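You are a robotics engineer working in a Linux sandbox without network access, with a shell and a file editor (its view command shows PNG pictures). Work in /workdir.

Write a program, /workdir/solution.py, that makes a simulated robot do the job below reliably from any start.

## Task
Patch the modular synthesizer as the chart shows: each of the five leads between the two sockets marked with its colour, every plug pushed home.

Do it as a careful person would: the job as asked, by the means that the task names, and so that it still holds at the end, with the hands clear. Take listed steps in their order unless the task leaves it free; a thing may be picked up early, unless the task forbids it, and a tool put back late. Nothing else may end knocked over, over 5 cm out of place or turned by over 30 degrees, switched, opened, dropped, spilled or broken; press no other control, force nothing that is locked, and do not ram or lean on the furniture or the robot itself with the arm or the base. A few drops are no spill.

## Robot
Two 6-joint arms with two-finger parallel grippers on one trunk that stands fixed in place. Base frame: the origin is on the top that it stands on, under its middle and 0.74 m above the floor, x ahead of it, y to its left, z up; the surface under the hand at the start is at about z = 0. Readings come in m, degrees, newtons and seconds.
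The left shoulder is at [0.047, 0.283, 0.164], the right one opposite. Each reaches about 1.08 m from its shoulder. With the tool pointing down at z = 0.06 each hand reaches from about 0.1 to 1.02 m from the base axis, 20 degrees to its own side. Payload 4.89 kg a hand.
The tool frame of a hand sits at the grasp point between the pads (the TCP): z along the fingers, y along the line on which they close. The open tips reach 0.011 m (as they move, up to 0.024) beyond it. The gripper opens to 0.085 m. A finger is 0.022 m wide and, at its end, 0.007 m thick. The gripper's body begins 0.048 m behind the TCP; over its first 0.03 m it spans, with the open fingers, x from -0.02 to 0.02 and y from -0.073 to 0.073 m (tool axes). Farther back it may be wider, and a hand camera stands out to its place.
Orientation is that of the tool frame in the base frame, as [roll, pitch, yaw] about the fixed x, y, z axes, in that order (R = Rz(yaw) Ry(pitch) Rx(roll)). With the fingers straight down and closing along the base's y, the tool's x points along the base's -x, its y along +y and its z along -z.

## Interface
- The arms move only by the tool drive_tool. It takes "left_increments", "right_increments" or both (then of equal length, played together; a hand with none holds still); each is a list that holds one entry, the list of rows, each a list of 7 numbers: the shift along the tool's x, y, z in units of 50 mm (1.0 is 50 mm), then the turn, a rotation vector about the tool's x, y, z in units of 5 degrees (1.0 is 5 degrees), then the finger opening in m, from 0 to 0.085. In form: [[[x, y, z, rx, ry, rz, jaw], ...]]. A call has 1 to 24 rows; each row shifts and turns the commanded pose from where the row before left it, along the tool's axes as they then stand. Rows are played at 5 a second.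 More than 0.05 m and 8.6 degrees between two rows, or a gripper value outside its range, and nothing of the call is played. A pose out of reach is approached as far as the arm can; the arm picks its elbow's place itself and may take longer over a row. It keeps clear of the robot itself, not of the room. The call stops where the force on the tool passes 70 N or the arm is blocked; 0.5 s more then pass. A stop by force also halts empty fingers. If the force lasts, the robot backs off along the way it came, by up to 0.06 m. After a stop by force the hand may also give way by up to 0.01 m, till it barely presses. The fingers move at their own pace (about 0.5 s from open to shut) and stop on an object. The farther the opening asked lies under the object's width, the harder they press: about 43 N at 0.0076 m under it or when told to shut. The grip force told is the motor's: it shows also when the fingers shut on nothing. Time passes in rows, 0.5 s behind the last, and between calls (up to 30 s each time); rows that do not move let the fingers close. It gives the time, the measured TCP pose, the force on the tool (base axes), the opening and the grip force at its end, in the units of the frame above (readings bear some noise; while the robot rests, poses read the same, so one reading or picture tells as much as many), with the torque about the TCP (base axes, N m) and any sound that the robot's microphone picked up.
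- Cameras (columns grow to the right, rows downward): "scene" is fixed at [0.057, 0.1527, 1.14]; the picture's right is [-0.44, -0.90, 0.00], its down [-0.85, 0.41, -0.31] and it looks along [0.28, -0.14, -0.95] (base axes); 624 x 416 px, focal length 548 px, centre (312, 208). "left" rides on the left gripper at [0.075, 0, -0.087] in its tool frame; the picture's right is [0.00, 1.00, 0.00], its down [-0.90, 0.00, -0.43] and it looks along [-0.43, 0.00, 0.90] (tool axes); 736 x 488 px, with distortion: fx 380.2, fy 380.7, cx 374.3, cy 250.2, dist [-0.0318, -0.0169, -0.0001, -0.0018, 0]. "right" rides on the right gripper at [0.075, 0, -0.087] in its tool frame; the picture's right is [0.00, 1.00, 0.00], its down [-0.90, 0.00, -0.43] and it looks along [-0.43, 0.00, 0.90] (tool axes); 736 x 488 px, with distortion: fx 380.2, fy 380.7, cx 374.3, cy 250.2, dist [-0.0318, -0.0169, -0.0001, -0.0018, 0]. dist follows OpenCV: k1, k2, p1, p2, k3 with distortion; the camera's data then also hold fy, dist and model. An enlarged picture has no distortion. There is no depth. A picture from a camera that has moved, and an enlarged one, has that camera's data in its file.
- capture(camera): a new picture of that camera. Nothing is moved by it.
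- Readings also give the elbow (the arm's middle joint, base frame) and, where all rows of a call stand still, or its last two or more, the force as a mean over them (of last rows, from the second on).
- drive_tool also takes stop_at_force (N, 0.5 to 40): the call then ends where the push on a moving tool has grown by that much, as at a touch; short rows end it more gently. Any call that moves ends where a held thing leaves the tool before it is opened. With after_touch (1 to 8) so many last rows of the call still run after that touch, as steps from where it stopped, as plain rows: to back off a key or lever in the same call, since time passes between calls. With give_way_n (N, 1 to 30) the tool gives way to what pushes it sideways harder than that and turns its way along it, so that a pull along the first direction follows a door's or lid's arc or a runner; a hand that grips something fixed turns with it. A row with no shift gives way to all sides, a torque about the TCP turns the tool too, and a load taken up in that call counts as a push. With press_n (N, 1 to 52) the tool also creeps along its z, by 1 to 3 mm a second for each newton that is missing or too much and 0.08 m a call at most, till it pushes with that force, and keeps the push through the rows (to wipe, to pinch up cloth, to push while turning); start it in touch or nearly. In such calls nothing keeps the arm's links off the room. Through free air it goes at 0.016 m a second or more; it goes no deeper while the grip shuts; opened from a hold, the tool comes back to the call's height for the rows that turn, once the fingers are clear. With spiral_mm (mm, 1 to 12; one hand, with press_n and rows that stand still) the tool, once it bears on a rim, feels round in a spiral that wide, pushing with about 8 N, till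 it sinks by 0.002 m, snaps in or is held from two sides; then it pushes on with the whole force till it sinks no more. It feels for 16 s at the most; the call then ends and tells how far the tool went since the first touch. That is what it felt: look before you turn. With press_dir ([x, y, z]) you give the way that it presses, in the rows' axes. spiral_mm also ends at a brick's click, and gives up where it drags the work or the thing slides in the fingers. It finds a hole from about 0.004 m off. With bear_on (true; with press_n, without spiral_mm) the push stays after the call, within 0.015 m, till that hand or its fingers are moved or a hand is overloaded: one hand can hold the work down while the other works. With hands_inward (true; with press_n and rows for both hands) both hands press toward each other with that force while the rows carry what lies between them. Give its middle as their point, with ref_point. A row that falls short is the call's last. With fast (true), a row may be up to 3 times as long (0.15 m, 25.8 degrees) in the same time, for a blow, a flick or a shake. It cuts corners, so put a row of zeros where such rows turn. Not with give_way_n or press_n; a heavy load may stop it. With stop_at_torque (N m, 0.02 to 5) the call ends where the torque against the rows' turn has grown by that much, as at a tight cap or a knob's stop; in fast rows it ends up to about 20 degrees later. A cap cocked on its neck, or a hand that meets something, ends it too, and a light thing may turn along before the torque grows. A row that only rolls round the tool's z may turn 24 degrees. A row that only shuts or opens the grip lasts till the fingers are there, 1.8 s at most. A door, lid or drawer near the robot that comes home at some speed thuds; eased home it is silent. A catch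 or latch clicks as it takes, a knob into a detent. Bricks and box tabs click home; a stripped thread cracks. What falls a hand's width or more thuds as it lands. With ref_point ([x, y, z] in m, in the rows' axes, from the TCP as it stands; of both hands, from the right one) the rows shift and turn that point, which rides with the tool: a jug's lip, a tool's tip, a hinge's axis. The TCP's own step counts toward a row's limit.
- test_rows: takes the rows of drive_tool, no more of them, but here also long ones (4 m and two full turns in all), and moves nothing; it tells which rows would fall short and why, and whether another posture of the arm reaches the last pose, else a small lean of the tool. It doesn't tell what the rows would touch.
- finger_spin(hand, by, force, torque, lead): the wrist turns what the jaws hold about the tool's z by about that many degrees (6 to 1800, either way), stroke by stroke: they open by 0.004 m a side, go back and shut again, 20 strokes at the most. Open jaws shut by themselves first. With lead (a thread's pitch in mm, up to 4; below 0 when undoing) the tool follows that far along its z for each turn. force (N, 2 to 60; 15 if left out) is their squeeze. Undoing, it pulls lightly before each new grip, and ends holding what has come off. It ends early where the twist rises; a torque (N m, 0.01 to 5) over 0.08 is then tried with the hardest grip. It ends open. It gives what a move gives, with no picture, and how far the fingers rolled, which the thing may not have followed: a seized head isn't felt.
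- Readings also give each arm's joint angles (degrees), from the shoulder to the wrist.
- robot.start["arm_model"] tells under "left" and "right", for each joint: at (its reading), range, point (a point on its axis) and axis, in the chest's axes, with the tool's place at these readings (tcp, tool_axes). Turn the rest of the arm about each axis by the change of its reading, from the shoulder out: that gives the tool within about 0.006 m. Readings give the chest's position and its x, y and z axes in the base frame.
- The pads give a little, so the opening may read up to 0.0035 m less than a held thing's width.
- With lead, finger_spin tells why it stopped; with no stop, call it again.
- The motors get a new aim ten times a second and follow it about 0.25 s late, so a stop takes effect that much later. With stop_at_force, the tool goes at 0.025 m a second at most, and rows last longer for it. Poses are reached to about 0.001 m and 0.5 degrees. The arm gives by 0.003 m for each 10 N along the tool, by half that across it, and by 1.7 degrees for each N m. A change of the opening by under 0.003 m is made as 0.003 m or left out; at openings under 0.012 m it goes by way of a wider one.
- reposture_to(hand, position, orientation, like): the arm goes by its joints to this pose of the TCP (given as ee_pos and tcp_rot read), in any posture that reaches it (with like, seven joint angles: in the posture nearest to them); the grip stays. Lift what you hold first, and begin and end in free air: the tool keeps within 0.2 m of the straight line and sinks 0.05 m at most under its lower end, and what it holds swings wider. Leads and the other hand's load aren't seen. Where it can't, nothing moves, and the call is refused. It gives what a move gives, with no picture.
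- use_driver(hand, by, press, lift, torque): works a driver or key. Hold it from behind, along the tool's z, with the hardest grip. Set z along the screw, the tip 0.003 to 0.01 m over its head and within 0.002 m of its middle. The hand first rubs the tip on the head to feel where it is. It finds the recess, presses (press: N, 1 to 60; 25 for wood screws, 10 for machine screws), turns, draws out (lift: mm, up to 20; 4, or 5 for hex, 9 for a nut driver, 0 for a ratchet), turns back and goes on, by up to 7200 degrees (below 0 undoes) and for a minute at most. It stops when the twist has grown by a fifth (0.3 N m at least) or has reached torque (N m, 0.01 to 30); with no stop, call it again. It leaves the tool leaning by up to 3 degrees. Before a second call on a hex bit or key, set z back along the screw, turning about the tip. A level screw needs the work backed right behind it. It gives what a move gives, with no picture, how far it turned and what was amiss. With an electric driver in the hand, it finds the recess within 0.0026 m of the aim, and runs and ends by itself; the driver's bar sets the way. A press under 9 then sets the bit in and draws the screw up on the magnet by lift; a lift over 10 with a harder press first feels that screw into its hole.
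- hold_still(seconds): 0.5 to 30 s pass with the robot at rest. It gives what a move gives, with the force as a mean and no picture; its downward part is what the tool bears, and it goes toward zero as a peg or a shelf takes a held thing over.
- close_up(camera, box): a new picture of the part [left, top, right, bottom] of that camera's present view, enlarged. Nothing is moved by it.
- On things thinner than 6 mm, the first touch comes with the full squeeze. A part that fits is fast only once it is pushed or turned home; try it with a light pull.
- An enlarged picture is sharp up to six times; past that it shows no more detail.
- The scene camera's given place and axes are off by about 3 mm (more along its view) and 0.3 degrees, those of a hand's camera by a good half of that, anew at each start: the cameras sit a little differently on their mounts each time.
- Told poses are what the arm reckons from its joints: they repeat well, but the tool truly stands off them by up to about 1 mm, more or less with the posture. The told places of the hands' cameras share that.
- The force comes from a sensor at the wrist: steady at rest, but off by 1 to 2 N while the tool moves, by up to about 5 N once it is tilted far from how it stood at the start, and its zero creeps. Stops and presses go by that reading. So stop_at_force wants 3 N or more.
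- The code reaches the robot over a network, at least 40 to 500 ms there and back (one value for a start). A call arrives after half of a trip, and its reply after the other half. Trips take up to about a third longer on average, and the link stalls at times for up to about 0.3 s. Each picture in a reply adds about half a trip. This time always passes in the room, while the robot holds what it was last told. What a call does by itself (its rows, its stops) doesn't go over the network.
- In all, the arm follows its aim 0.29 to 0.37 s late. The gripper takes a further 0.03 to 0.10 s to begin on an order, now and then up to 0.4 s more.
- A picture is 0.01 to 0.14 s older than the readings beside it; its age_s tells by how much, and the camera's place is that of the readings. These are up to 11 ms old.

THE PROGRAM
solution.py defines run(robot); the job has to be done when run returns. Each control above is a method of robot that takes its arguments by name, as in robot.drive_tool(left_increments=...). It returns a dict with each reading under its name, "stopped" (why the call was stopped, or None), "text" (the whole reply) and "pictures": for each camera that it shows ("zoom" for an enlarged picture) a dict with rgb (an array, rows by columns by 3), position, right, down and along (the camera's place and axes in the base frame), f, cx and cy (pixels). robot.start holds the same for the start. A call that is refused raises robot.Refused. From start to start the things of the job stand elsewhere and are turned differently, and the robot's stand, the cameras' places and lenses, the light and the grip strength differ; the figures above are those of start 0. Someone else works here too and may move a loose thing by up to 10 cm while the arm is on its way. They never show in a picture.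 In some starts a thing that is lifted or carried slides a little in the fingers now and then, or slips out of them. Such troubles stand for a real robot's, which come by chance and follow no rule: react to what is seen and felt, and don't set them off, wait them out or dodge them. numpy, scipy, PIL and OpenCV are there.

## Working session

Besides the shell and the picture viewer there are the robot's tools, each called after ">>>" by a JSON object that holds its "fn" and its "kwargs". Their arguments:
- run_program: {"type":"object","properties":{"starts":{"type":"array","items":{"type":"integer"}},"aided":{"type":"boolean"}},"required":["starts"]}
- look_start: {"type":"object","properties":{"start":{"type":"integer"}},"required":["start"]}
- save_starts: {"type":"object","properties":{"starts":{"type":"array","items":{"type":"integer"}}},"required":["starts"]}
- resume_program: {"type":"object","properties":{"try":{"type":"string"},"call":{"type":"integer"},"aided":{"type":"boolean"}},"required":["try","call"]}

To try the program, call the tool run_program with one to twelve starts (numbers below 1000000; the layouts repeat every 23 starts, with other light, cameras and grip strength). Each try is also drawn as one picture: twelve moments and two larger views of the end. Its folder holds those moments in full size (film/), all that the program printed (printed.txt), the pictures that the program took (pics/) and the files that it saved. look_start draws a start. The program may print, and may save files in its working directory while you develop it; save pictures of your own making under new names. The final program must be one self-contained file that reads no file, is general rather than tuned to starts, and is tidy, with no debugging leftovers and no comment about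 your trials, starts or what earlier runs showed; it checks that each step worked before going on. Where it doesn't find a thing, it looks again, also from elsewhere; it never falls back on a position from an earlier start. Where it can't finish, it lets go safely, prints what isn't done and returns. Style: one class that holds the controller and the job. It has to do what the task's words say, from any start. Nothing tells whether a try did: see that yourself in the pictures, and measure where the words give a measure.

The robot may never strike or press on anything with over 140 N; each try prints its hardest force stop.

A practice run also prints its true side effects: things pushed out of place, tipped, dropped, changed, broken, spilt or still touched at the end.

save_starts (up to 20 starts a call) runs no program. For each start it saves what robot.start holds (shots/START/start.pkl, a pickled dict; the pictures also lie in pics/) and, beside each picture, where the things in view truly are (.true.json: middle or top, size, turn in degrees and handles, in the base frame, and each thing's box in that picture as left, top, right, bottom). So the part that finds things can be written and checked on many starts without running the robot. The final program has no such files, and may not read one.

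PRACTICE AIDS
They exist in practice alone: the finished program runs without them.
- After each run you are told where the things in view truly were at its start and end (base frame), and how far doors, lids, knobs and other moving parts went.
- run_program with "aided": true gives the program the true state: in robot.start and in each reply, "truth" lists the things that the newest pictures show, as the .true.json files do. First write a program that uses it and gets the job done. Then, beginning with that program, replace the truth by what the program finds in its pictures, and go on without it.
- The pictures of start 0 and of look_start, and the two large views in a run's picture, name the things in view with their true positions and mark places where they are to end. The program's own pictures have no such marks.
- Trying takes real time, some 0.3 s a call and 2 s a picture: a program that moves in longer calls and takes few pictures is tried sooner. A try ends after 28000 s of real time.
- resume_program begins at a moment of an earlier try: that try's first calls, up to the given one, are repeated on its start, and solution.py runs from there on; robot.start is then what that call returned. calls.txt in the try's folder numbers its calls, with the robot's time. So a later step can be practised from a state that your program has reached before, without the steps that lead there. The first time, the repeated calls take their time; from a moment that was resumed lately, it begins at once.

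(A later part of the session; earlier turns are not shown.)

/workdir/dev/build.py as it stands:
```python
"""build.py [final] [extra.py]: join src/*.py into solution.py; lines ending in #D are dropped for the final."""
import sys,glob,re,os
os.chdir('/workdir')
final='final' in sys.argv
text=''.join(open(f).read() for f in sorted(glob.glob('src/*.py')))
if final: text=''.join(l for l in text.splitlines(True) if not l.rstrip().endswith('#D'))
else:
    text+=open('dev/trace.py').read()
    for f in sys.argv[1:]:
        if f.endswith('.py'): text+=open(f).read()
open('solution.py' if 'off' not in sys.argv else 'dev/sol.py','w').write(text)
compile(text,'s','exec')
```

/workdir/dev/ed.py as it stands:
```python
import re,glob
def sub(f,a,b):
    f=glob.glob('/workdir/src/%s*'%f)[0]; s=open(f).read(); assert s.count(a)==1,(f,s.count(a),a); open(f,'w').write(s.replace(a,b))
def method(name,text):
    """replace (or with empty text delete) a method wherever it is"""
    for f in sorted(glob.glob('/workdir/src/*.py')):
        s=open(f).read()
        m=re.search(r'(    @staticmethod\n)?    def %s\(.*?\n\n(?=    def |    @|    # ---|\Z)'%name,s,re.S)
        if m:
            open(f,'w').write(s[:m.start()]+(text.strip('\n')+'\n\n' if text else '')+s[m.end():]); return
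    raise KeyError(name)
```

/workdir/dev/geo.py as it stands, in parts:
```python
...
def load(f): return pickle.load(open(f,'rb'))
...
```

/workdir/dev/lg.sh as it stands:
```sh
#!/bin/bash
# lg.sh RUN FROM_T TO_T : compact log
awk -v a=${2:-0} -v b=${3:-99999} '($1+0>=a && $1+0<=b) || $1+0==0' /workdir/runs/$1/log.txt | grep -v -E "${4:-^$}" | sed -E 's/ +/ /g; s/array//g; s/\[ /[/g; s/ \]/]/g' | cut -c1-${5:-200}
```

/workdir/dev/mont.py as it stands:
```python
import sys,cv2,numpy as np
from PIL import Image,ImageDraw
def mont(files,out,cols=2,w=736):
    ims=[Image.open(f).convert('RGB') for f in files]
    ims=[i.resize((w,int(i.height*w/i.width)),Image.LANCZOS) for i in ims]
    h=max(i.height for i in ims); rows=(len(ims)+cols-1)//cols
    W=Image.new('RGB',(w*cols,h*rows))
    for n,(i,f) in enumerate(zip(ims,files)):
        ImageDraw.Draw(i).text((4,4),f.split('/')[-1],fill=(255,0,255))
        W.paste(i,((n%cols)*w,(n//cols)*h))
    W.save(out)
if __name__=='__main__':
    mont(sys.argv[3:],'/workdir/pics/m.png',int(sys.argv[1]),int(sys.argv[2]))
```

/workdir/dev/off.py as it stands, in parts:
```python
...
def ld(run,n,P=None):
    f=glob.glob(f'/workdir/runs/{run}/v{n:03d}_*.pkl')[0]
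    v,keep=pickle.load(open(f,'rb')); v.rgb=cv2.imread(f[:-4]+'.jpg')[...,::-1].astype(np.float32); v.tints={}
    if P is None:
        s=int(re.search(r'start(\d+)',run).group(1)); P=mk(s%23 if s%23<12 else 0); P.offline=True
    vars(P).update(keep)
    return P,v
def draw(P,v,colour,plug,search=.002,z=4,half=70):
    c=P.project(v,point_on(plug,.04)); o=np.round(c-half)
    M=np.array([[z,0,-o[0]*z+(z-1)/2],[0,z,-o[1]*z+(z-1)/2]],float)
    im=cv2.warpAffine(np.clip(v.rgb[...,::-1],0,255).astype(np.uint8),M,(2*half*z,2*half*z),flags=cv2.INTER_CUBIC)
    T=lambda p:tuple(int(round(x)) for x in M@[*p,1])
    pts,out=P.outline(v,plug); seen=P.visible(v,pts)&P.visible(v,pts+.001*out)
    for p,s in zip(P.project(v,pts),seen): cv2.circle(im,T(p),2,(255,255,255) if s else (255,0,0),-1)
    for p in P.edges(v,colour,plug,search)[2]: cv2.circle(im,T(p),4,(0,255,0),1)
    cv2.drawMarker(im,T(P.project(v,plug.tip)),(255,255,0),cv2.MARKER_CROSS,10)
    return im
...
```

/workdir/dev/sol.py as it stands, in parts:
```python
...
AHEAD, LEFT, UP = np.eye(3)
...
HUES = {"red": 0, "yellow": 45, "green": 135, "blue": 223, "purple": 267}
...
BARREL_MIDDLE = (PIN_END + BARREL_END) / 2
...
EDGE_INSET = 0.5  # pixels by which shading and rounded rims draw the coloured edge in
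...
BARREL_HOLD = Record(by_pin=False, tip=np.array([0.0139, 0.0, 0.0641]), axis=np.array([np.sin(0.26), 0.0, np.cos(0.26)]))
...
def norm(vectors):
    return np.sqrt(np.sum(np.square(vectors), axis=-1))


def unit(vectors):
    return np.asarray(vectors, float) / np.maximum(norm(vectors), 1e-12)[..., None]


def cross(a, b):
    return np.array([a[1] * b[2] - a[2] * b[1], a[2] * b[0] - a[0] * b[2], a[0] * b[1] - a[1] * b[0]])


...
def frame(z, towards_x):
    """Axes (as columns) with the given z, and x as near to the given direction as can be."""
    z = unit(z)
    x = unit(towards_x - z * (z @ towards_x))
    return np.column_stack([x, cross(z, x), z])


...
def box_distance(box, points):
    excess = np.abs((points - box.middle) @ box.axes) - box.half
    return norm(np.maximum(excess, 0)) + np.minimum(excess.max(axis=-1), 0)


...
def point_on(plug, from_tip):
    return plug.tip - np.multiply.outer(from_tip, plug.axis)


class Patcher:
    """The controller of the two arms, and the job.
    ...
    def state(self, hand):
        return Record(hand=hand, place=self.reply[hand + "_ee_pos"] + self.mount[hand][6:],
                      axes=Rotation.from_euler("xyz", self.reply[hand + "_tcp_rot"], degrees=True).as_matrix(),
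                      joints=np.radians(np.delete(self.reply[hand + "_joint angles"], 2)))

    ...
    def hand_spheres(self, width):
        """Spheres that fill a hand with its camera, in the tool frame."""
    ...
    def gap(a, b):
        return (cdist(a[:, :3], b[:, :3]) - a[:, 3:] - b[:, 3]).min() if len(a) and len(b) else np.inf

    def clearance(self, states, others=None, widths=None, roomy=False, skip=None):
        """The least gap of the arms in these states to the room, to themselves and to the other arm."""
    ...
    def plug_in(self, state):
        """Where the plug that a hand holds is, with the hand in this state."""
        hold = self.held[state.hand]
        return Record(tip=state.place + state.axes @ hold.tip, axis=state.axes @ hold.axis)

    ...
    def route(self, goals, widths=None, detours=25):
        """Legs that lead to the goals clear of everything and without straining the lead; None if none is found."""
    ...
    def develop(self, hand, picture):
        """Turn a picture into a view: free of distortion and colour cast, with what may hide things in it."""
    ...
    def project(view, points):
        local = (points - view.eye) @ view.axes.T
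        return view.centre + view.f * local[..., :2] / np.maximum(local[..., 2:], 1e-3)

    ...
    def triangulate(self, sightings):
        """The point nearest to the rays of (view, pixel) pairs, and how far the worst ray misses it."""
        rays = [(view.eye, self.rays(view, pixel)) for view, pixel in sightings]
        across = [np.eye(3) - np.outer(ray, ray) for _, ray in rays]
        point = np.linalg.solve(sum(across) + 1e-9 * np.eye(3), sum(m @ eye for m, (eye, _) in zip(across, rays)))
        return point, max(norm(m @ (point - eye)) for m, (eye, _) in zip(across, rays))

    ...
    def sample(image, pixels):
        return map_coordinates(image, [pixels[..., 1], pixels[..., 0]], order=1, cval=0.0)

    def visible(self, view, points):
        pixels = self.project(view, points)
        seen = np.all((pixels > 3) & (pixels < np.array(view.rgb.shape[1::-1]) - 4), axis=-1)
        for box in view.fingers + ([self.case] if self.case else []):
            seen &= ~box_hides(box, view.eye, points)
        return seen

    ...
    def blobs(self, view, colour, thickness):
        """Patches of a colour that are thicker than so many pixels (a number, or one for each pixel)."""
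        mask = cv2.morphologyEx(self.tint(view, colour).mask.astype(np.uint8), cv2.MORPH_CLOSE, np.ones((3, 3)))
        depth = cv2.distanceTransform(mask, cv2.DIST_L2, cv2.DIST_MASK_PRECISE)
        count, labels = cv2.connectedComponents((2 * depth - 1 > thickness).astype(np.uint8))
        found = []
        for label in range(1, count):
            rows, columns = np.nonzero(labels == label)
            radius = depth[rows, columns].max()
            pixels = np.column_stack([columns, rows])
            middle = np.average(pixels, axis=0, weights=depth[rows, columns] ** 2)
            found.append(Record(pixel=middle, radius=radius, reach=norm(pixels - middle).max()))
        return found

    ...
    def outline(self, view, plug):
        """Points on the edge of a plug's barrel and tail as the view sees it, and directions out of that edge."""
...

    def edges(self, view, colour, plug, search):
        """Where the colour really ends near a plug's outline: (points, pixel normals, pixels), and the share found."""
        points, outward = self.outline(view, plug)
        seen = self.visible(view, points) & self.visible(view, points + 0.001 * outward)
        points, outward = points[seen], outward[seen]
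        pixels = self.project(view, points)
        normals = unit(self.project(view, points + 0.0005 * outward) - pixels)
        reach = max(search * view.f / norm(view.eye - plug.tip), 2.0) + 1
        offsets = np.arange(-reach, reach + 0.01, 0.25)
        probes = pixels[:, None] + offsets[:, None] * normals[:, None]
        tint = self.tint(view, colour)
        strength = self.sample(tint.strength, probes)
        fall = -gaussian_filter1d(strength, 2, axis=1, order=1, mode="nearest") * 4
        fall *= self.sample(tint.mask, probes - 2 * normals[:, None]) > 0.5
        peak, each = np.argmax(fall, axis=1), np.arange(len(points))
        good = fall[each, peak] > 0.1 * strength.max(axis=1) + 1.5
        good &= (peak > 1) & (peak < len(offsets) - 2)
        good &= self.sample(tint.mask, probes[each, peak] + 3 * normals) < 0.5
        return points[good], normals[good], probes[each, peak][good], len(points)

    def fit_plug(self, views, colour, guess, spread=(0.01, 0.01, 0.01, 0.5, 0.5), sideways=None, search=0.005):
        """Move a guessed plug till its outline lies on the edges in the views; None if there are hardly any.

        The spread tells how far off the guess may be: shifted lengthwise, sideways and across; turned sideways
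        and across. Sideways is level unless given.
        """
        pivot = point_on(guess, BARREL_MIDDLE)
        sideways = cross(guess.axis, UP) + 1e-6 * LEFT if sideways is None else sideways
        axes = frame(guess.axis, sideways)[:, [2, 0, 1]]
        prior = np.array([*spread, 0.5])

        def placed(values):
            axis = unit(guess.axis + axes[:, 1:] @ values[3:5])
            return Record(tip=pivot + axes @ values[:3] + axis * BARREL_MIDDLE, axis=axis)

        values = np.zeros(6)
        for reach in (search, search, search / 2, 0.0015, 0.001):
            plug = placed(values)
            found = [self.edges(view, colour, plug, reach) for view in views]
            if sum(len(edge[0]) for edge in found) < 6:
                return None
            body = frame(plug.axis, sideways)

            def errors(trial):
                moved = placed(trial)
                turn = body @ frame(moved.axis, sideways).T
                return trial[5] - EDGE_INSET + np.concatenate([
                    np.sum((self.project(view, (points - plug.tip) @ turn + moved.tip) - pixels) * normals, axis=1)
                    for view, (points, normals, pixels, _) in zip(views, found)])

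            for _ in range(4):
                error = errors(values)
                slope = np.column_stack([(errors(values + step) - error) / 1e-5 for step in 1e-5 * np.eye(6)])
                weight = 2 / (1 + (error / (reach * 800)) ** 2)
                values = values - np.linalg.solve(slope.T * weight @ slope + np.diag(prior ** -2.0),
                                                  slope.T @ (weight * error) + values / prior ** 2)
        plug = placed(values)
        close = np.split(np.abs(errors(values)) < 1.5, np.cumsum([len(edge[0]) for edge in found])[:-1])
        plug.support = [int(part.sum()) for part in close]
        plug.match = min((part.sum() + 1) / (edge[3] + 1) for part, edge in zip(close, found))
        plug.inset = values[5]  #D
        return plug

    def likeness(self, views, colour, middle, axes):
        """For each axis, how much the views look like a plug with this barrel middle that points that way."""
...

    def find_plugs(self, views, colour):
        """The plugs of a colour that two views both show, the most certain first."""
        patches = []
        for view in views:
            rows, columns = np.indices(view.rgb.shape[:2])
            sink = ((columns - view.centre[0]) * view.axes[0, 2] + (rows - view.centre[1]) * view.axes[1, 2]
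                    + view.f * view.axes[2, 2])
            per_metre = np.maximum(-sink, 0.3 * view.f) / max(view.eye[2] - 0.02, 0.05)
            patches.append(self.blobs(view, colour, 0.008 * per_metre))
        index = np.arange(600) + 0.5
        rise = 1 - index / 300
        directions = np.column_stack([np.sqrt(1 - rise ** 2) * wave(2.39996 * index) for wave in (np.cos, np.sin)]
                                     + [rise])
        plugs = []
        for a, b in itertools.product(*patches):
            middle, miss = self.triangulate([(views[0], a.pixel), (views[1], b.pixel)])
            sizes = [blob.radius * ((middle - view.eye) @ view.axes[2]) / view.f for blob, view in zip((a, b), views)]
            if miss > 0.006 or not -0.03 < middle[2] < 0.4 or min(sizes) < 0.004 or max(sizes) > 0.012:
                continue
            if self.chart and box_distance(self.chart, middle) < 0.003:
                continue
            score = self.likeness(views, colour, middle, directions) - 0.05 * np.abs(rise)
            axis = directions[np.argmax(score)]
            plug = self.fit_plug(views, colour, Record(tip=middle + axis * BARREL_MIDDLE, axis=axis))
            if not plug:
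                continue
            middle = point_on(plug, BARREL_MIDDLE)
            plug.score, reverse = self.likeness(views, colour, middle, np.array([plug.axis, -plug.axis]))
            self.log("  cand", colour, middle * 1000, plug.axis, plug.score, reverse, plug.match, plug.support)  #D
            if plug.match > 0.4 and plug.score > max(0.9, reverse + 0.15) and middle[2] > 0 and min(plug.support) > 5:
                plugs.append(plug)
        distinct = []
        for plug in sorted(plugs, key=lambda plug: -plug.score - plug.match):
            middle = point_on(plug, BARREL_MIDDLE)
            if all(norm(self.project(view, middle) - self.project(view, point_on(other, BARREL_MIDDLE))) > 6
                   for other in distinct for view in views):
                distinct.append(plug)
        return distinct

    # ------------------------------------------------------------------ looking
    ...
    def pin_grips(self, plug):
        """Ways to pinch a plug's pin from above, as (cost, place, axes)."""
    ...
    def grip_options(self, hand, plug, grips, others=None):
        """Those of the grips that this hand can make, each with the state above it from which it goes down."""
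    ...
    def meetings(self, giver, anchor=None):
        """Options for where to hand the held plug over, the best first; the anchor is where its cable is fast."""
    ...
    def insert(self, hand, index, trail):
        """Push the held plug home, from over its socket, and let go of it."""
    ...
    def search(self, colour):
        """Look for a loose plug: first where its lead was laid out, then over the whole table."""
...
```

```bash
cd /workdir/dev; cat ../runs/013_start8/pics/002_left.json 2>/dev/null | head -c 600; ls ../runs/013_start8/pics | sed -n 6,12p; python3 - <<'E'
s=open('off.py').read()
s=s.replace("    vars(P).update(keep)\n","""    vars(P).update(keep)
    caps=sorted(glob.glob(f'/workdir/runs/{run}/pics/*_left.png')+glob.glob(f'/workdir/runs/{run}/pics/*_right.png'),key=lambda f:int(f.split('/')[-1].split('_')[0]))
    caps=[c for c in caps if not c.split('/')[-1].startswith('000')]
    first=int(re.search(r'v(\\d+)_',sorted(glob.glob(f'/workdir/runs/{run}/v*.pkl'))[0]).group(1))
    c=caps[n-first]; pic=json.load(open(c[:-4]+'.json')); pic['rgb']=cv2.imread(c)[...,::-1]
    assert v.hand in c
    v=P.develop(v.hand,pic)
""")
open('off.py','w').write(s)
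E
python3 - <<'E'
from off import *
P,a=ld('013_start8',15); P,b=ld('013_start8',16,P)
P.find_plugs([a,b],'red')
g=R(tip=np.array([.27814,.23747,.00575])+.044*unit([.17,-.98,0]),axis=unit([.17,-.98,0]))
for s in (.005,.0025,.0015,.001): print(s,[len(P.edges(v,'red',g,s)[0]) for v in (a,b)])
print(P.fit_plug([a,b],'red',g))
E
```

```text
000_scene.png
004_left.json
004_left.png
006_left.json
006_left.png
009_left.json
009_left.png
  cand red [266.89 212.93 108.48] [ 0.21 -0.81  0.55] 0.609 0.678 0.148 [3, 4]
  cand red [231.03 229.07   6.25] [ 0.17 -0.99  0.  ] 1.400 0.600 0.296 [7, 9]
  cand red [278.14 237.47   5.75] [ 0.17 -0.98  0.  ] 1.400 0.600 0.074 [1, 8]
0.005 [26, 26]
0.0025 [26, 26]
0.0015 [26, 26]
0.001 [26, 26]
namespace(tip=array([0.29, 0.19, 0.01]), axis=array([ 0.17, -0.98, -0.  ]), support=[2, 7], match=np.float64(0.1111111111111111), inset=np.float64(0.2817171231145414))
```

```bash
cd /workdir/dev; python3 - <<'E'
from off import *
np.set_printoptions(precision=1)
P,a=ld('013_start8',15); P,b=ld('013_start8',16,P)
g=R(tip=np.array([.27814,.23747,.00575])+.044*unit([.17,-.98,0]),axis=unit([.17,-.98,0]))
for v in (a,b):
    pts,n,px,_=P.edges(v,'red',g,.001); print(np.sum((P.project(v,pts)-px)*n,axis=1))
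import sol,inspect
src=inspect.getsource(sol.Patcher.fit_plug).replace("        plug = placed(values)\n        close","        plug = placed(values); print(errors(values))\n        close").replace("                weight =","                print(reach,values*1000,np.abs(error).mean());weight =")
import textwrap; exec(textwrap.dedent(src),vars(sol)); sol.fit_plug(P,[a,b],'red',g)
E
```

```text
[0.  0.  0.  0.  0.  0.  0.5 0.  2.2 2.  1.7 0.5 0.7 0.2 0.3 0.3 0.  0.  0.  0.5 0.5 2.2 2.  2.  0.3 0.5]
[ 0.3  0.   0.   0.3  0.   0.   0.3  0.5  2.3  2.3  2.   0.2  0.5  0.  -0.5  0.   0.   0.   0.2  0.5  0.5  2.   1.8  1.7  0.   0.3]
0.005 [0. 0. 0. 0. 0. 0.] 0.9747996237336248
0.005 [  -1.4    0.     0.4   -1.3   35.9 -144.9] 0.7601954704631896
0.005 [  -1.6    0.     0.9   -1.3  116.9 -152. ] 0.6988674158372419
0.005 [ -1.5   0.    1.4  -1.5 228.4 -41.1] 0.6255600244855479
0.005 [ -1.3   0.    1.5  -1.7 286.3  76.1] 0.8151405353488835
0.005 [  0.1   0.    0.2  -7.  -90.5 -51.6] 0.7445763245084495
0.005 [ -0.    0.    0.   -7.3 -11.8 204.3] 0.40747236124488084
0.005 [ -0.1   0.    0.   -7.1  -4.5 218.1] 0.3984591441721381
0.0025 [ -0.1   0.    0.   -7.1  -4.4 218.8] 0.8701414765716884
0.0025 [ -1.   -0.    0.1  -2.3  -1.7 -11.2] 0.7302150229659644
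0.0025 [ -1.4   0.    0.3  -2.   12.  -91.1] 0.6945807653485804
0.0025 [ -1.5   0.    0.5  -1.9  43.5 -95.1] 0.667840773373407
0.0015 [ -1.6   0.    0.8  -2.  101.2 -71. ] 0.6524237224768061
0.0015 [ -1.5   0.    1.5  -4.4 178.8 -54.1] 0.5972055517020876
0.0015 [ -1.4  -0.    1.9  -5.1 236.5 -14.5] 0.5496207377639248
0.0015 [ -1.4  -0.    1.9  -5.5 261.9  21.5] 0.5288923394539321
0.001 [ -1.3  -0.    1.9  -5.6 271.9  42.4] 0.7533545431547979
0.001 [-0.1  0.   0.5 -2.7  7.4 37. ] 0.41956762202065245
0.001 [ -0.1   0.    0.1  -2.6   1.9 224.8] 0.3387150237620689
0.001 [ -0.    0.   -0.   -2.    1.7 271.8] 0.3271672484817234
[-2.8 -2.9 -2.6 -2.7 -2.7 -2.4 -1.9 -1.5  4.7  4.8  4.7 -6.  -5.8  1.7  1.9  1.6  1.3  1.5  1.7  2.2  3.3  4.5  4.8  4.  -6.3 -6.3  1.5  1.2  1.1  1.5  1.2  1.3  2.   2.4  5.2  5.3  5.  -6.2 -6.2
 -2.4 -2.9 -2.1 -2.4 -2.3 -2.1 -1.2 -0.8  5.1  5.   5.2 -6.6 -7. ]
```

```bash
cd /workdir/src; PYTHONPATH=../dev python3 - <<'E'
from ed import *
sub('4',"""            found.append(Record(pixel=middle, radius=radius, reach=norm(pixels - middle).max()))
""","""            seeds = []
            for index in np.argsort(norm(pixels - middle) / 20 - depth[rows, columns]):
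                seed = Record(pixel=pixels[index], radius=depth[rows[index], columns[index]])
                if seed.radius > 0.75 * radius and all(norm(seed.pixel - old.pixel) > old.radius for old in seeds):
                    seeds.append(seed)
            found.append(Record(pixel=middle, radius=radius, reach=norm(pixels - middle).max(), seeds=seeds))
""")
method('edges','''
    def edges(self, view, colour, plug, search):
        """Where the colour really ends near the points of a plug's outline that are in sight."""
        points, outward = self.outline(view, plug)
        seen = self.visible(view, points) & self.visible(view, points + 0.001 * outward)
        points, outward = points[seen], outward[seen]
        pixels = self.project(view, points)
        normals = unit(self.project(view, points + 0.0005 * outward) - pixels)
        reach = max(search * view.f / norm(view.eye - plug.tip), 2.0) + 1
        offsets = np.arange(-reach, reach + 0.01, 0.25)
        probes = pixels[:, None] + offsets[:, None] * normals[:, None]
        tint = self.tint(view, colour)
        strength = self.sample(tint.strength, probes)
        fall = -gaussian_filter1d(strength, 2, axis=1, order=1, mode="nearest") * 4
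        fall *= self.sample(tint.mask, probes - 2 * normals[:, None]) > 0.5
        peak, each = np.argmax(fall, axis=1), np.arange(len(points))
        good = fall[each, peak] > 0.08 * strength.max(axis=1) + 1.5
        good &= (peak > 1) & (peak < len(offsets) - 2)
        good &= self.sample(tint.mask, probes[each, peak] + 3.5 * normals) < 0.5
        return Record(points=points[good], ends=np.sign(np.round(outward[good] @ plug.axis, 3)), normals=normals[good],
                      pixels=probes[each, peak][good], expected=len(points))
''')
method('fit_plug','''
    def fit_plug(self, views, colour, guess, spread=(0.01, 0.01, 0.01, 0.5, 0.5), sideways=None, search=0.005):
        """Move a guessed plug till its outline lies on the edges in the views; None if there are hardly any.

        The spread tells how far off the guess may be: shifted lengthwise, sideways and across; turned sideways
        and across. Sideways is level unless given. Shading draws the edges in, which is fitted along.
        """
        pivot = point_on(guess, BARREL_MIDDLE)
        sideways = cross(guess.axis, UP) + 1e-6 * LEFT if sideways is None else sideways
        axes = frame(guess.axis, sideways)[:, [2, 0, 1]]
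        prior = np.array([*spread, 0.5, 0.001])

        def placed(values):
            axis = unit(guess.axis + axes[:, 1:] @ values[3:5])
            return Record(tip=pivot + axes @ values[:3] + axis * BARREL_MIDDLE, axis=axis)

        def errors(values, plug, found):
            moved = placed(values)
            turn = frame(plug.axis, sideways) @ frame(moved.axis, sideways).T
            points = [(edge.points - plug.tip - np.outer(edge.ends * values[6], plug.axis)) @ turn + moved.tip
                      for edge in found]
            return values[5] - EDGE_INSET + np.concatenate([
                np.sum((self.project(view, part) - edge.pixels) * edge.normals, axis=1)
                for view, part, edge in zip(views, points, found)])

        values = np.zeros(7)
        for reach in (search, search, search / 2, 0.0018, 0.0015):
            plug = placed(values)
            found = [self.edges(view, colour, plug, reach) for view in views]
            if sum(len(edge.points) for edge in found) < 6:
                return None
            for _ in range(4):
                error = errors(values, plug, found)
                slope = np.column_stack([(errors(values + step, plug, found) - error) / 1e-5 for step in 1e-5 * np.eye(7)])
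                weight = 2 / (1 + (error / (reach * 600)) ** 2)
                values = values - np.linalg.solve(slope.T * weight @ slope + np.diag(prior ** -2.0),
                                                  slope.T @ (weight * error) + values / prior ** 2)
        close = np.split(np.abs(errors(values, plug, found)) < 1.5, np.cumsum([len(edge.points) for edge in found])[:-1])
        plug = placed(values)
        plug.support = min(int(part.sum()) for part in close)
        plug.match = min((part.sum() + 1) / (edge.expected + 1) for part, edge in zip(close, found))
        plug.inset = values[5:] * [1, 1000]  #D
        return plug
''')
method('find_plugs','''
    def find_plugs(self, views, colour):
        """The plugs of a colour that two views both show, the most certain first."""
        seeds = []
        for view in views:
            rows, columns = np.indices(view.rgb.shape[:2])
            sink = ((columns - view.centre[0]) * view.axes[0, 2] + (rows - view.centre[1]) * view.axes[1, 2]
                    + view.f * view.axes[2, 2])
            per_metre = np.maximum(-sink, 0.3 * view.f) / max(view.eye[2] - 0.02, 0.05)
            seeds.append([seed for blob in self.blobs(view, colour, 0.009 * per_metre) for seed in blob.seeds])
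        index = np.arange(400) + 0.5
        rise = 1 - index / 200
        directions = np.column_stack([np.sqrt(1 - rise ** 2) * wave(2.39996 * index) for wave in (np.cos, np.sin)]
                                     + [rise])
        guesses = []
        for a, b in itertools.product(*seeds):
            middle, miss = self.triangulate([(views[0], a.pixel), (views[1], b.pixel)])
            sizes = [seed.radius * ((middle - view.eye) @ view.axes[2]) / view.f for seed, view in zip((a, b), views)]
            if (miss < 0.003 and -0.03 < middle[2] < 0.4 and 0.005 < min(sizes) and max(sizes) < 0.012
                    and not (self.chart and box_distance(self.chart, middle) < 0.003)):
                score = self.likeness(views, colour, middle, directions) - 0.1 * np.abs(rise)
                guesses.append((score.max(), middle, directions[np.argmax(score)]))

        def known(middle):
            return any(norm(self.project(view, middle) - self.project(view, point_on(other, BARREL_MIDDLE)))
                       < 0.011 * view.f / norm(middle - view.eye) for other in plugs for view in views)

        plugs = []
        for _, middle, axis in sorted(guesses, key=lambda guess: -guess[0])[:12]:
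            plug = not known(middle) and self.fit_plug(views, colour, Record(tip=middle + axis * BARREL_MIDDLE, axis=axis))
            if plug:
                middle = point_on(plug, BARREL_MIDDLE)
                score, reverse = self.likeness(views, colour, middle, np.array([plug.axis, -plug.axis]))
                self.log("  cand", colour, middle * 1000, plug.axis, score, reverse, plug.match, plug.support, plug.inset)  #D
                if (plug.match > 0.4 and score > reverse + 0.15 and score + plug.match > 1.7 and plug.support > 5
                        and middle[2] > 0 and not known(middle)):
                    plugs.append(plug)
        return plugs
''')
sub('4',"    def edges(self, view, colour, plug, search):","    def edges(self, view, colour, plug, search):")
E
cd ..; sed -i 's/for p in P.edges(v,colour,plug,search)\[2\]/for p in P.edges(v,colour,plug,search).pixels/' dev/off.py; python3 dev/build.py off; cat > dev/bench.py <<'E'
"""bench.py RUN... : run find_plugs on every stereo pair of the runs, list accepted/rejected candidates"""
from off import *
import sys,multiprocessing as mp
def pairs(run):
    L=open(f'/workdir/runs/{run}/log.txt').read().splitlines(); out=[]; last=[]
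    for i,l in enumerate(L):
        m=re.search(r'snap v(\d+)',l)
        if m:
            last.append(int(m.group(1)))
            if i+1<len(L) and ' cand ' in L[i+1]: out.append((run,last[-2],last[-1]))
    return out
def work(j):
    run,a,b=j; rec=[]
    sol.Patcher.log=lambda self,*x: rec.append(x) if x[0]=='  cand' else None
    P,va=ld(run,a); P,vb=ld(run,b,P); t=time.time(); res=[]
    for c in HUES:
        rec.clear(); got=P.find_plugs([va,vb],c)
        for x in rec: res.append((run,a,c,x[2],x[3],*x[4:9],any(norm(point_on(p,BARREL_MIDDLE)*1000-x[2])<1e-6 for p in got)))
    return res,time.time()-t
if __name__=='__main__':
    J=[j for r in sys.argv[1:] for j in pairs(r)]
    with mp.Pool(2) as pool: out=pool.map(work,J)
    pickle.dump([r for o,_ in out for r in o],open('/tmp/bench.pkl','wb')); print(len(J),'pairs; time',np.mean([t for _,t in out]),max(t for _,t in out))
E
cd dev; export OMP_NUM_THREADS=1; python3 bench.py 013_start0 013_start8 013_start11; python3 - <<'E'
import pickle,numpy as np
np.set_printoptions(precision=2,suppress=True)
R=pickle.load(open('/tmp/bench.pkl','rb'))
tab=[r for r in R if r[3][2]<20 and r[-1]]
print(len(R),len(tab),'z',np.percentile([r[3][2] for r in tab],[1,10,50,90,99]),'pitch',np.percentile([r[4][2] for r in tab],[1,10,50,90,99]),'inset',np.percentile([r[9] for r in tab],[10,50,90],axis=0).T,'match',np.percentile([r[7] for r in tab],[1,10,50]))
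print('accepted high, not standing')
for r in R:
    if r[-1] and r[3][2]>=20 and not(r[4][2]<-.9 and 65<r[3][2]<85): print(r[0][-2:],r[1],r[2],r[3].round(),r[4],'%.2f %.2f %.2f'%r[5:8],r[8])
print('standing',sum(r[-1] and r[4][2]<-.9 and 65<r[3][2]<85 for r in R))
print('rejected low')
for r in R:
    if not r[-1] and r[3][2]<20 and r[5]>1: print(r[0][-2:],r[1],r[2],r[3].round(),r[4],'%.2f %.2f %.2f'%r[5:8],r[8])
E
```

```text
81 pairs; time 1.2669347568794533 2.3049066066741943
732 297 z [ 1.99  4.13  6.03  7.75 15.32] pitch [-0.23 -0.07  0.01  0.11  0.44] inset [[ 0.12  0.29  0.46]
 [-0.05  0.28  0.81]] match [0.63 0.96 1.  ]
accepted high, not standing
t0 54 red [386. 134.  77.] [ 0.12  0.47 -0.87] 0.97 0.73 0.78 19
t0 105 blue [388. -17.  75.] [ 0.02 -0.59 -0.81] 1.01 0.70 0.70 18
t0 114 yellow [387. -87.  72.] [ 0.1  -0.45 -0.89] 1.20 0.70 0.89 23
t8 63 blue [338.  60.  76.] [ 0.31  0.42 -0.85] 1.09 0.72 0.81 21
t8 99 blue [386. -14.  76.] [-0.06 -0.56 -0.82] 1.13 0.77 0.89 23
t8 142 red [386.  57.  78.] [-0.03 -0.85 -0.53] 1.04 0.74 0.77 16
t8 150 yellow [335. 133.  76.] [-0.22 -0.53 -0.82] 1.03 0.75 0.85 22
t8 166 red [386.  55.  78.] [-0.03 -0.77 -0.64] 0.90 0.73 0.86 17
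t8 180 red [505. 126.  88.] [ 0.42  0.   -0.91] 0.89 0.69 0.91 20
t8 180 yellow [347. 131.  92.] [ 0.9  -0.16  0.4 ] 1.12 0.54 0.63 16
t8 188 purple [ 370. -341.   21.] [ 0.89 -0.46 -0.03] 1.25 0.54 0.56 14
11 31 red [384.  99.  71.] [ 0.3   0.91 -0.28] 0.75 0.57 1.00 11
11 55 red [388. 109.  76.] [ 0.27  0.42 -0.87] 0.97 0.68 0.80 19
standing 43
rejected low
t0 23 yellow [315. 240.   4.] [-0.2  -0.98  0.01] 1.40 0.60 1.00 26
t0 33 blue [ 127. -230.    5.] [-0.38  0.93 -0.  ] 1.40 0.60 1.00 26
t0 33 blue [ 172. -212.    5.] [-0.38  0.93  0.01] 1.40 0.60 1.00 26
t0 41 yellow [315. 239.   2.] [-0.2  -0.98  0.04] 1.40 0.60 0.96 25
t0 54 yellow [423. 341.   7.] [ 0.04  0.99 -0.15] 1.40 0.60 1.00 26
t0 62 yellow [ 491. -296.    8.] [ 0.71 -0.69  0.15] 1.40 0.60 1.00 26
t8 11 blue [ 331. -344.    6.] [0.01 1.   0.01] 1.40 0.60 0.96 25
t8 15 yellow [331. 296.   6.] [ 0.12 -0.99  0.02] 1.40 0.60 1.00 26
t8 15 yellow [379. 303.   6.] [ 0.13 -0.99  0.  ] 1.40 0.60 1.00 26
t8 17 red [278. 236.   5.] [ 0.17 -0.98  0.  ] 1.40 0.60 1.00 26
t8 17 yellow [330. 308.   5.] [ 0.13 -0.99  0.09] 1.07 0.52 0.52 13
t8 17 yellow [377. 314.   5.] [ 0.14 -0.99  0.07] 1.03 0.49 0.59 15
t8 19 yellow [331. 297.   5.] [ 0.12 -0.99  0.03] 1.40 0.60 0.96 25
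t8 19 yellow [379. 303.   5.] [ 0.13 -0.99 -0.01] 1.40 0.60 0.93 24
t8 21 yellow [330. 307.   7.] [ 0.13 -0.98  0.12] 1.09 0.57 0.48 12
t8 21 yellow [377. 314.   6.] [ 0.13 -0.99  0.08] 1.05 0.51 0.56 14
t8 23 yellow [379. 303.   6.] [ 0.13 -0.99 -0.02] 1.40 0.60 0.96 25
t8 31 yellow [377. 313.   7.] [ 0.14 -0.98  0.12] 1.07 0.53 0.52 13
t8 37 yellow [332. 295.   7.] [ 0.14 -0.99  0.02] 1.40 0.60 1.00 26
t8 39 red [449. 324.   7.] [-0.41 -0.87  0.26] 1.01 0.77 0.37 9
t8 55 yellow [377. 315.   7.] [ 0.13 -0.99  0.1 ] 1.04 0.52 0.48 12
t8 61 yellow [379. 301.   6.] [ 0.13 -0.99  0.03] 1.40 0.60 1.00 26
t8 67 yellow [331. 306.   7.] [ 0.16 -0.98  0.14] 1.08 0.55 0.44 11
t8 67 yellow [377. 314.   7.] [ 0.15 -0.99  0.08] 1.04 0.51 0.52 13
t8 69 green [491. 281.   7.] [-0.38 -0.92  0.04] 1.40 0.60 1.00 26
t8 73 yellow [331. 306.   7.] [ 0.15 -0.98  0.1 ] 1.11 0.57 0.44 11
t8 79 yellow [377. 313.   5.] [ 0.14 -0.98  0.11] 1.12 0.56 0.52 13
t8 89 green [534. 263.   4.] [-0.41 -0.91  0.01] 1.40 0.60 1.00 26
t8 138 purple [ 365. -339.   13.] [-0.91  0.4  -0.07] 1.02 0.70 0.48 12
t8 142 purple [ 366. -338.   10.] [-0.82  0.46 -0.34] 1.01 0.76 0.59 15
t8 154 purple [ 351. -344.    6.] [-0.45 -0.89 -0.04] 1.01 0.57 0.48 12
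t8 154 purple [ 351. -343.    6.] [-0.44 -0.9  -0.02] 1.01 0.59 0.48 12
t8 162 purple [ 354. -339.    4.] [-0.52 -0.85 -0.09] 1.28 0.57 0.63 16
t8 166 purple [ 348. -349.    6.] [-0.48 -0.87  0.09] 1.17 0.52 0.70 18
t8 166 purple [ 365. -338.   11.] [-0.82  0.44 -0.36] 1.07 0.77 0.56 14
t8 168 purple [ 360. -370.  -18.] [-0.73 -0.32 -0.6 ] 1.17 0.49 0.63 16
t8 178 purple [ 357. -343.   12.] [0.71 0.38 0.59] 1.00 0.50 0.44 11
t8 180 purple [ 358. -352.    6.] [-0.95 -0.19 -0.25] 1.06 0.72 0.59 15
t8 188 purple [ 352. -344.    7.] [0.56 0.77 0.3 ] 1.08 0.81 0.44 11
11 13 red [245. 297.   6.] [ 0.05 -1.    0.02] 1.40 0.60 1.00 26
11 13 yellow [379. 363.   6.] [ 0.11 -0.99  0.02] 1.40 0.60 0.96 25
11 13 yellow [331. 358.   7.] [ 0.11 -0.99  0.05] 1.40 0.60 0.96 25
11 23 yellow [330. 358.   6.] [ 0.11 -0.99 -0.  ] 1.40 0.60 0.96 25
11 23 yellow [378. 363.   6.] [ 0.11 -0.99  0.  ] 1.40 0.60 0.96 25
11 23 green [452. 379.   6.] [-0.52 -0.86  0.01] 1.40 0.60 1.00 26
11 25 yellow [379. 364.   9.] [ 0.13 -0.99  0.05] 1.40 0.60 1.00 26
11 25 yellow [331. 361.   8.] [ 0.17 -0.98  0.09] 1.40 0.60 0.63 16
11 29 red [467. 347.   7.] [0.04 1.   0.02] 1.40 0.60 1.00 26
11 29 yellow [329. 369.   7.] [ 0.16 -0.98  0.11] 1.10 0.54 0.41 10
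11 29 yellow [377. 375.   8.] [ 0.16 -0.98  0.11] 1.07 0.49 0.44 11
11 31 yellow [330. 358.   7.] [ 0.14 -0.99  0.05] 1.40 0.60 0.96 25
11 31 yellow [378. 363.   7.] [ 0.11 -0.99  0.01] 1.40 0.60 1.00 26
11 33 red [467. 347.   7.] [0.04 1.   0.01] 1.40 0.60 1.00 26
11 33 yellow [329. 370.   6.] [ 0.15 -0.98  0.13] 1.03 0.49 0.48 12
11 37 red [468. 347.   7.] [0.04 0.99 0.12] 1.40 0.60 1.00 26
11 39 yellow [331. 358.   8.] [ 0.13 -0.99  0.06] 1.40 0.60 0.96 25
11 43 yellow [378. 363.   6.] [ 0.11 -0.99 -0.  ] 1.40 0.60 0.96 25
11 43 green [452. 379.   6.] [-0.5  -0.86  0.13] 1.40 0.60 1.00 26
11 45 yellow [330. 358.   7.] [ 0.13 -0.99  0.05] 1.40 0.60 1.00 26
11 45 green [452. 379.   6.] [-0.51 -0.86  0.02] 1.40 0.60 1.00 26
11 47 yellow [378. 363.   5.] [ 0.12 -0.99  0.03] 1.40 0.60 0.96 25
11 47 yellow [329. 371.   5.] [ 0.17 -0.97  0.15] 1.04 0.51 0.44 11
11 49 yellow [331. 358.   7.] [ 0.15 -0.98  0.1 ] 1.40 0.60 0.96 25
11 49 green [452. 379.   6.] [-0.51 -0.86 -0.01] 1.40 0.60 1.00 26
11 53 red [496. 289.  10.] [0.69 0.67 0.28] 1.40 0.60 1.00 26
11 53 yellow [379. 363.   7.] [ 0.12 -0.99  0.03] 1.40 0.60 0.96 25
11 55 yellow [378. 364.   6.] [ 0.17 -0.98  0.11] 1.40 0.60 1.00 26
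11 55 yellow [330. 358.   6.] [ 0.19 -0.97  0.11] 1.40 0.60 1.00 26
11 55 green [456. 388.   4.] [-0.46 -0.87  0.17] 1.09 0.51 0.41 10
```

```bash
cd /workdir; python3 dev/resume.py 013_start11 62 'h="right"
def look(i):
    pic=robot.capture(camera="left")["pictures"]["left"]; cv2.imwrite("z%d.jpg"%i,pic["rgb"][...,::-1])
t=p.state(h).place
for i,(off,up) in enumerate((([.09,.2,.09],UP),([-.16,.14,.05],UP))):
    z=unit(-np.array(off)); ax=frame(z,up)
    ax=ax@spin(LEFT,.44)
    s=p.posture("left",t+np.array(off)*1.15-ax@CAMERA*.6,ax)
    p.log(s and p.clearance({"left":s}))
    try: p.travel(iter([Record(goals={"left":s})])); look(i)
    except Exception as e: p.log(e)
p.nudge(h,.04*UP); look(2); p.log(p.force(h))
p.nudge(h,.02*UP); look(3); p.log(p.force(h))
'
```

```text
229 472.8 s capture
```

>>> {"fn": "resume_program", "kwargs": {"try": "013_start11", "call": 229}}

```text
start 11: the program ran to its end; ended at 482 s after 6 calls; force stops 0; side effects: patch red is still touched; picture: runs/014_start11/film.png
truly, at the start (base frame, m): red patch lead middle [0.264, 0.417, 0.003]; red patch plug middle [0.246, 0.288, 0.007], turned 36.0 degrees; yellow patch lead middle [0.342, 0.478, 0.003]; yellow patch plug middle [0.332, 0.349, 0.007], turned 26.0 degrees; yellow patch plug middle [0.379, 0.354, 0.007], turned 179.0 degrees; blue patch lead middle [0.259, -0.393, 0.003]; blue patch plug middle [0.27, -0.263, 0.007], turned -26.0 degrees; blue patch plug middle [0.316, -0.276, 0.007], turned -178.0 degrees; green patch lead middle [0.534, 0.468, 0.003]; green patch plug middle [0.447, 0.371, 0.007], turned 97.0 degrees; green patch plug middle [0.488, 0.346, 0.007], turned 115.0 degrees; purple patch lead middle [0.36, -0.377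, 0.003]; purple patch plug middle [0.395, -0.252, 0.007], turned -51.0 degrees; purple patch plug middle [0.438, -0.273, 0.007], turned -44.0 degrees; patch chart middle [0.622, 0.041, 0.133], turned -90.0 degrees
truly, at the end (base frame, m): red patch lead middle [0.396, 0.179, 0.171]; red patch plug middle [0.387, 0.183, 0.066], turned 72.0 degrees; red patch plug middle [0.387, 0.109, 0.066], turned -117.0 degrees; yellow patch lead middle [0.342, 0.478, 0.003]; yellow patch plug middle [0.332, 0.349, 0.007], turned 26.0 degrees; yellow patch plug middle [0.379, 0.354, 0.007], turned 179.0 degrees; blue patch lead middle [0.259, -0.393, 0.003]; blue patch plug middle [0.27, -0.263, 0.007], turned -26.0 degrees; blue patch plug middle [0.316, -0.276, 0.007], turned -178.0 degrees; green patch lead middle [0.534, 0.467, 0.003]; green patch plug middle [0.447, 0.371, 0.007], turned 5.0 degrees; green patch plug middle [0.49, 0.345, 0.007], turned -19.0 degrees; purple patch lead middle [0.36, -0.377, 0.003]; purple patch plug middle [0.395, -0.252, 0.007], turned -51.0 degrees; purple patch plug middle [0.438, -0.273, 0.007], turned -44.0 degrees; patch chart middle [0.622, 0.041, 0.133], turned -90.0 degrees
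{10: 'red', 12: 'red'}
```

```bash
cd /workdir; dev/lg.sh 014_start11 0 999 ' at '; python3 dev/mont.py 2 736 runs/014_start11/z*.jpg
```

```text
 472.7 0.076
 476.7 None
 476.7 'NoneType' object has no attribute 'hand'
 479.7 [-0.8 1. -0.4]
 481.7 [0. 0.9 -0.6]
```

View /workdir/pics/m.png

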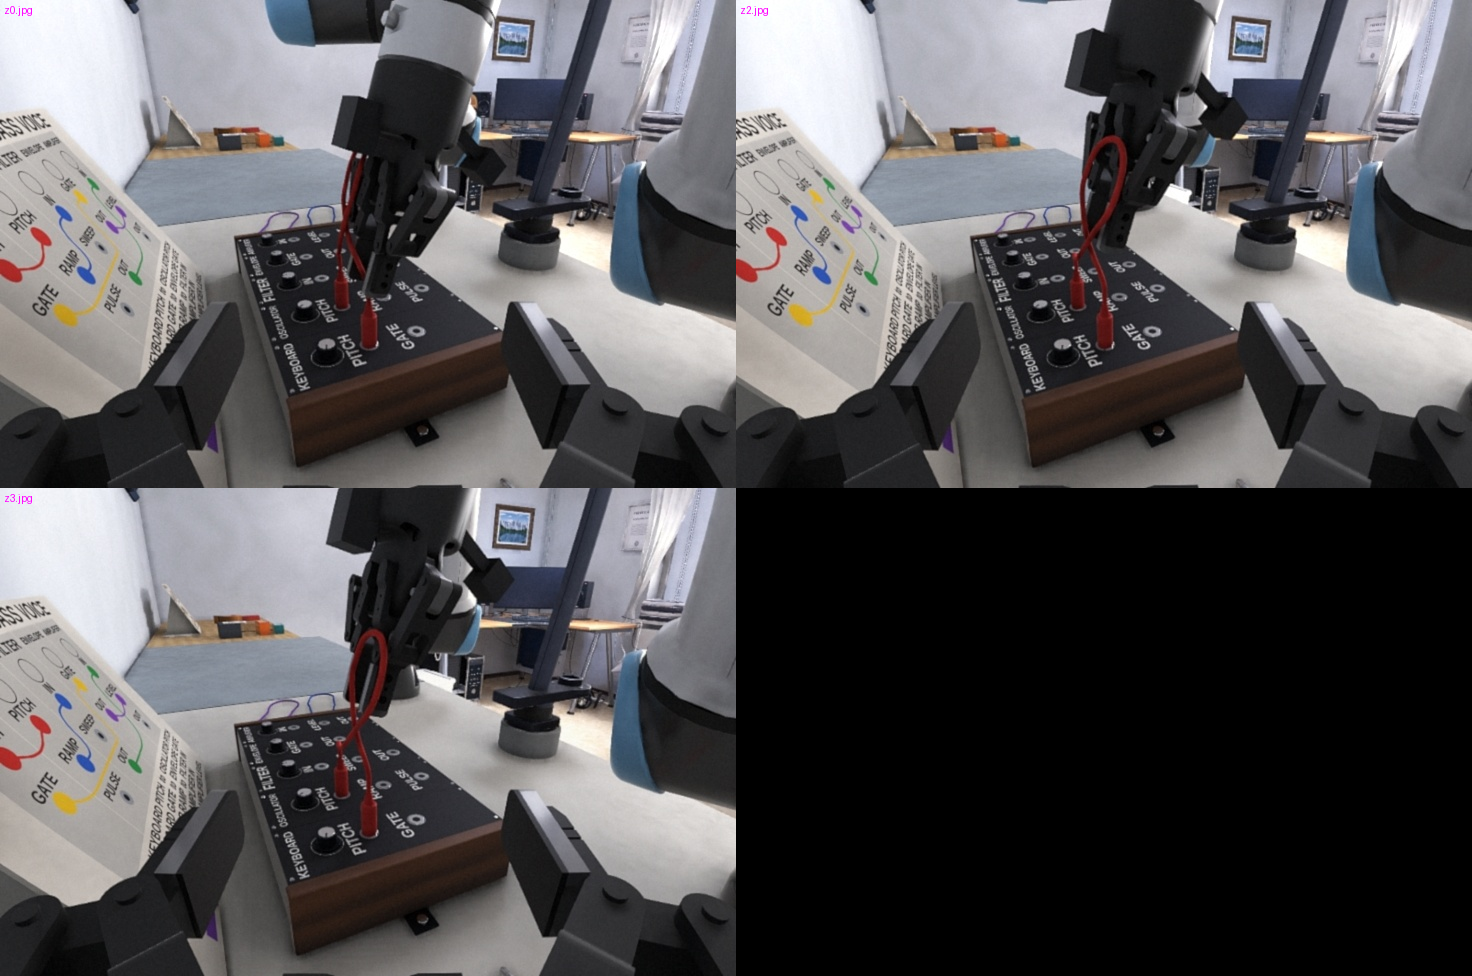

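```bash
cd /workdir/dev; ls ../runs/014_start11/pics; python3 - <<'E'
from off import *
P,v=ld('013_start11',62); s=P.state('right')
f=sorted(glob.glob('../runs/014_start11/pics/*left.json'))[-1]; j=json.load(open(f))
eye=np.array(j['position']); A=np.array([j['right'],j['down'],j['along']])
def ray(u,w): return unit(np.array([(u-j['cx'])/j['f'],(w-j['cy'])/j['f'],1])@A)
# corners seen in z0 and z2 (hand 0.04 higher)
for a,b in (((349,155),(1085-736,94)),((349,96),(1085-736,29)),((338,148),(1074-736,88)),((366,96),(1103-736,29))):
    M=[np.eye(3)-np.outer(r,r) for r in (ray(*a),ray(*b))]; e=[eye,eye-.04*UP]
    p=np.linalg.solve(sum(M),sum(m@x for m,x in zip(M,e))); print((p-s.place)@s.axes*1000)
E
```

```text
268_right.json
268_right.png
270_left.json
270_left.png
272_left.json
272_left.png
274_left.json
274_left.png
[-46.19   4.39 -79.59]
[ -54.52   -0.96 -117.48]
[-51.28  -6.17 -81.96]
[ -44.37    3.76 -120.57]
```

```bash
cd /workdir/dev; cat >> off.py <<'E'
def put(P,s,width=None):
    h=s.hand; P.reply[h+'_ee_pos']=s.place-P.mount[h][6:]; P.reply[h+'_tcp_rot']=Rotation.from_matrix(s.axes).as_euler('xyz',degrees=True)
    P.reply[h+'_joint angles']=np.insert(np.degrees(s.joints),2,0)
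    if width is not None: P.reply[h+'_width']=width
def snapat(run,t):
    return [int(b) for a,b in re.findall(r'^ *([\d.]+) snap v(\d+)',open(f'/workdir/runs/{run}/log.txt').read(),re.M) if float(a)<=t][-1]
E
cd ..; dev/lg.sh 013_start0 405 418 cand; cd dev; python3 - <<'E'
from off import *
P,v=ld('013_start0',snapat('013_start0',412))
plug=min(P.loose['yellow'],key=lambda p:norm(p.tip-[.307,.198,.007]))
o=next(P.grip_options('left',plug,P.pin_grips(plug)))
st=o.grip; flat=np.array([1,0,1])
P.held['left']=R(colour='yellow',by_pin=True,tip=(plug.tip-st.place)@st.axes*flat,axis=unit(plug.axis@st.axes*flat))
put(P,o.goals['left'],.006)
print(P.clearance({'left':P.state('left')},roomy=True))
t=time.time()
for m in itertools.islice(P.meetings('left',None),8):
    s=m.goals['left']; print(m.cost,P.plug_in(s).tip,P.plug_in(s).axis,np.degrees(s.joints).round(),P.clearance(m.goals,roomy=True),bool(P.route(m.goals)))
print(time.time()-t)
E
```

```text
 405.9 at left [280.18 247.57 196.85] err [0.6 -0.01 -0.15] 0.200 F [0. -0.2 -0.1] w 0.085 j [10. -34. 136. 102. 90. 89.]
 405.9 snap v052_l
 405.9 choices [(1.23, 'left', ([307., 199., 7.]))]
 405.9 PICK left yellow [306.86 198.57 7.] [-0.2 -0.98 0.]
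 409.3 at left [311.48 219.47 130.25] err [0.39 -0.14 0.33] 0.428 F [1. -0.3 -0.7] w 0.085 j [-16. -26. 144. 100. 58. 58.]
 409.3 grip 1.192 0.030 [0. 0. 1.] [-0.12 -0.58 -0.81]
 411.1 at left [311.18 219.27 79.65] err [0.09 -0.34 -0.27] 0.221 F [1.1 -0.3 -0.6] w 0.030 j [-16. -19. 150. 113. 58. 58.]
 411.1 snap v053_l
 411.1 still (1.0, [26], ([0.74, -1.04, -0.58]))
 412.9 at left [310.48 220.07 37.75] err [-0.61 0.46 -0.17] 0.316 F [0.8 -0.2 -0.2] w 0.030 j [-16. -10. 154. 126. 59. 58.]
 414.1 down [0.29 -0.14 0.23] None
 415.2 jaw left 0.000 0.006 41.500 [0.7 -0.3 -0.4]
 417.1 at left [310.88 220.17 130.25] err [-0.21 0.56 0.33] 0.220 F [0.8 0. -1.4] w 0.006 j [-16. -26. 145. 100. 58. 58.]
 417.1 SETBACK no free way was found
 417.1 PUT DOWN left
0.008528989341057482
6.3871355056762695
```

```bash
cd /workdir/dev; python3 - <<'E'
from off import *
P,v=ld('013_start0',53)
plug=R(tip=np.array([.4,.3,.007]),axis=AHEAD)
for cost,place,axes in sorted(P.pin_grips(plug),key=lambda g:g[2][0,2]):
    if abs(axes[1,2])<1e-3 and abs(cost-1.3*abs(np.arcsin(axes[0,2])))<.01:
        A=P.hand_spheres(.006); A=np.column_stack([A[:,:3]@axes.T+place,A[:,3]])
        Bx=frame(plug.axis,cross(plug.axis,UP))@frame(BARREL_HOLD.axis,LEFT).T; Bp=plug.tip-Bx@BARREL_HOLD.tip
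        out=[]
        for sh in ((0,0,0),(0,0,-.06),(.005,.035,-.09)):
            B=P.hand_spheres(.04); B=np.column_stack([(B[:,:3]+sh)@Bx.T+Bp,B[:,3]]); out.append(P.gap(A,B)*1000)
        print(np.degrees(np.arcsin(axes[0,2])).round(),np.round(out,1))
E
```

```text
-36.0 [ 20.9  78.6 107.3]
-24.0 [ 21.3  79.5 108.4]
-12.0 [ 22.6  79.4 104.6]
0.0 [21.2 69.6 94.6]
12.0 [18.8 62.6 76.4]
24.0 [ 6.3 52.7 56.6]
36.0 [-23.   15.7  35.7]
```

```bash
cd /workdir; cat > dev/forces.py <<'E'
import re,sys,numpy as np,glob
for run in sys.argv[1:]:
  for f in sorted(glob.glob(f'/workdir/runs/{run}*/log.txt')):
    out=[]
    for l in open(f):
        m=re.search(r'^ *([\d.]+) +at (\w+).*err \[(.*?)\] ([\d.]+) F \[(.*?)\]',l)
        if m:
            F=np.array(m.group(5).split(),float); e=np.array(m.group(3).split(),float)
            if np.linalg.norm(F)>4.5 or np.linalg.norm(e)>2.5: out.append('%s%s F%.0f e%.1f'%(m.group(1),m.group(2)[0],np.linalg.norm(F),np.linalg.norm(e)))
    print(f.split('/')[-2],'; '.join(out))
E
python3 dev/forces.py 013
```

```text
013_start0 85.2l F1 e2.9; 110.0r F5 e0.7; 112.0r F5 e0.3; 113.8r F5 e0.8; 116.0r F5 e0.5; 132.5r F5 e1.3; 204.3r F5 e2.3; 206.3r F5 e0.8; 360.0r F6 e0.6; 362.0r F5 e0.5; 364.1r F5 e0.7; 366.1r F5 e0.8; 472.9r F5 e0.9; 474.9r F5 e0.7; 619.1r F5 e1.1; 621.1r F5 e1.0; 623.0r F5 e0.7; 624.9r F5 e0.5; 638.5r F6 e0.3; 744.4l F1 e3.2; 763.0l F0 e3.1; 795.6l F1 e2.9; 996.8l F1 e2.8; 1046.9l F1 e3.0
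013_start11 474.7r F17 e6.5; 479.7r F1 e15.1
013_start8 115.7l F0 e3.3; 410.6l F1 e2.5; 1023.7r F1 e3.5; 1212.6l F1 e3.2; 1295.5r F0 e3.0; 1383.6r F1 e3.0; 1457.2l F1 e2.7; 1552.7r F1 e2.7
```

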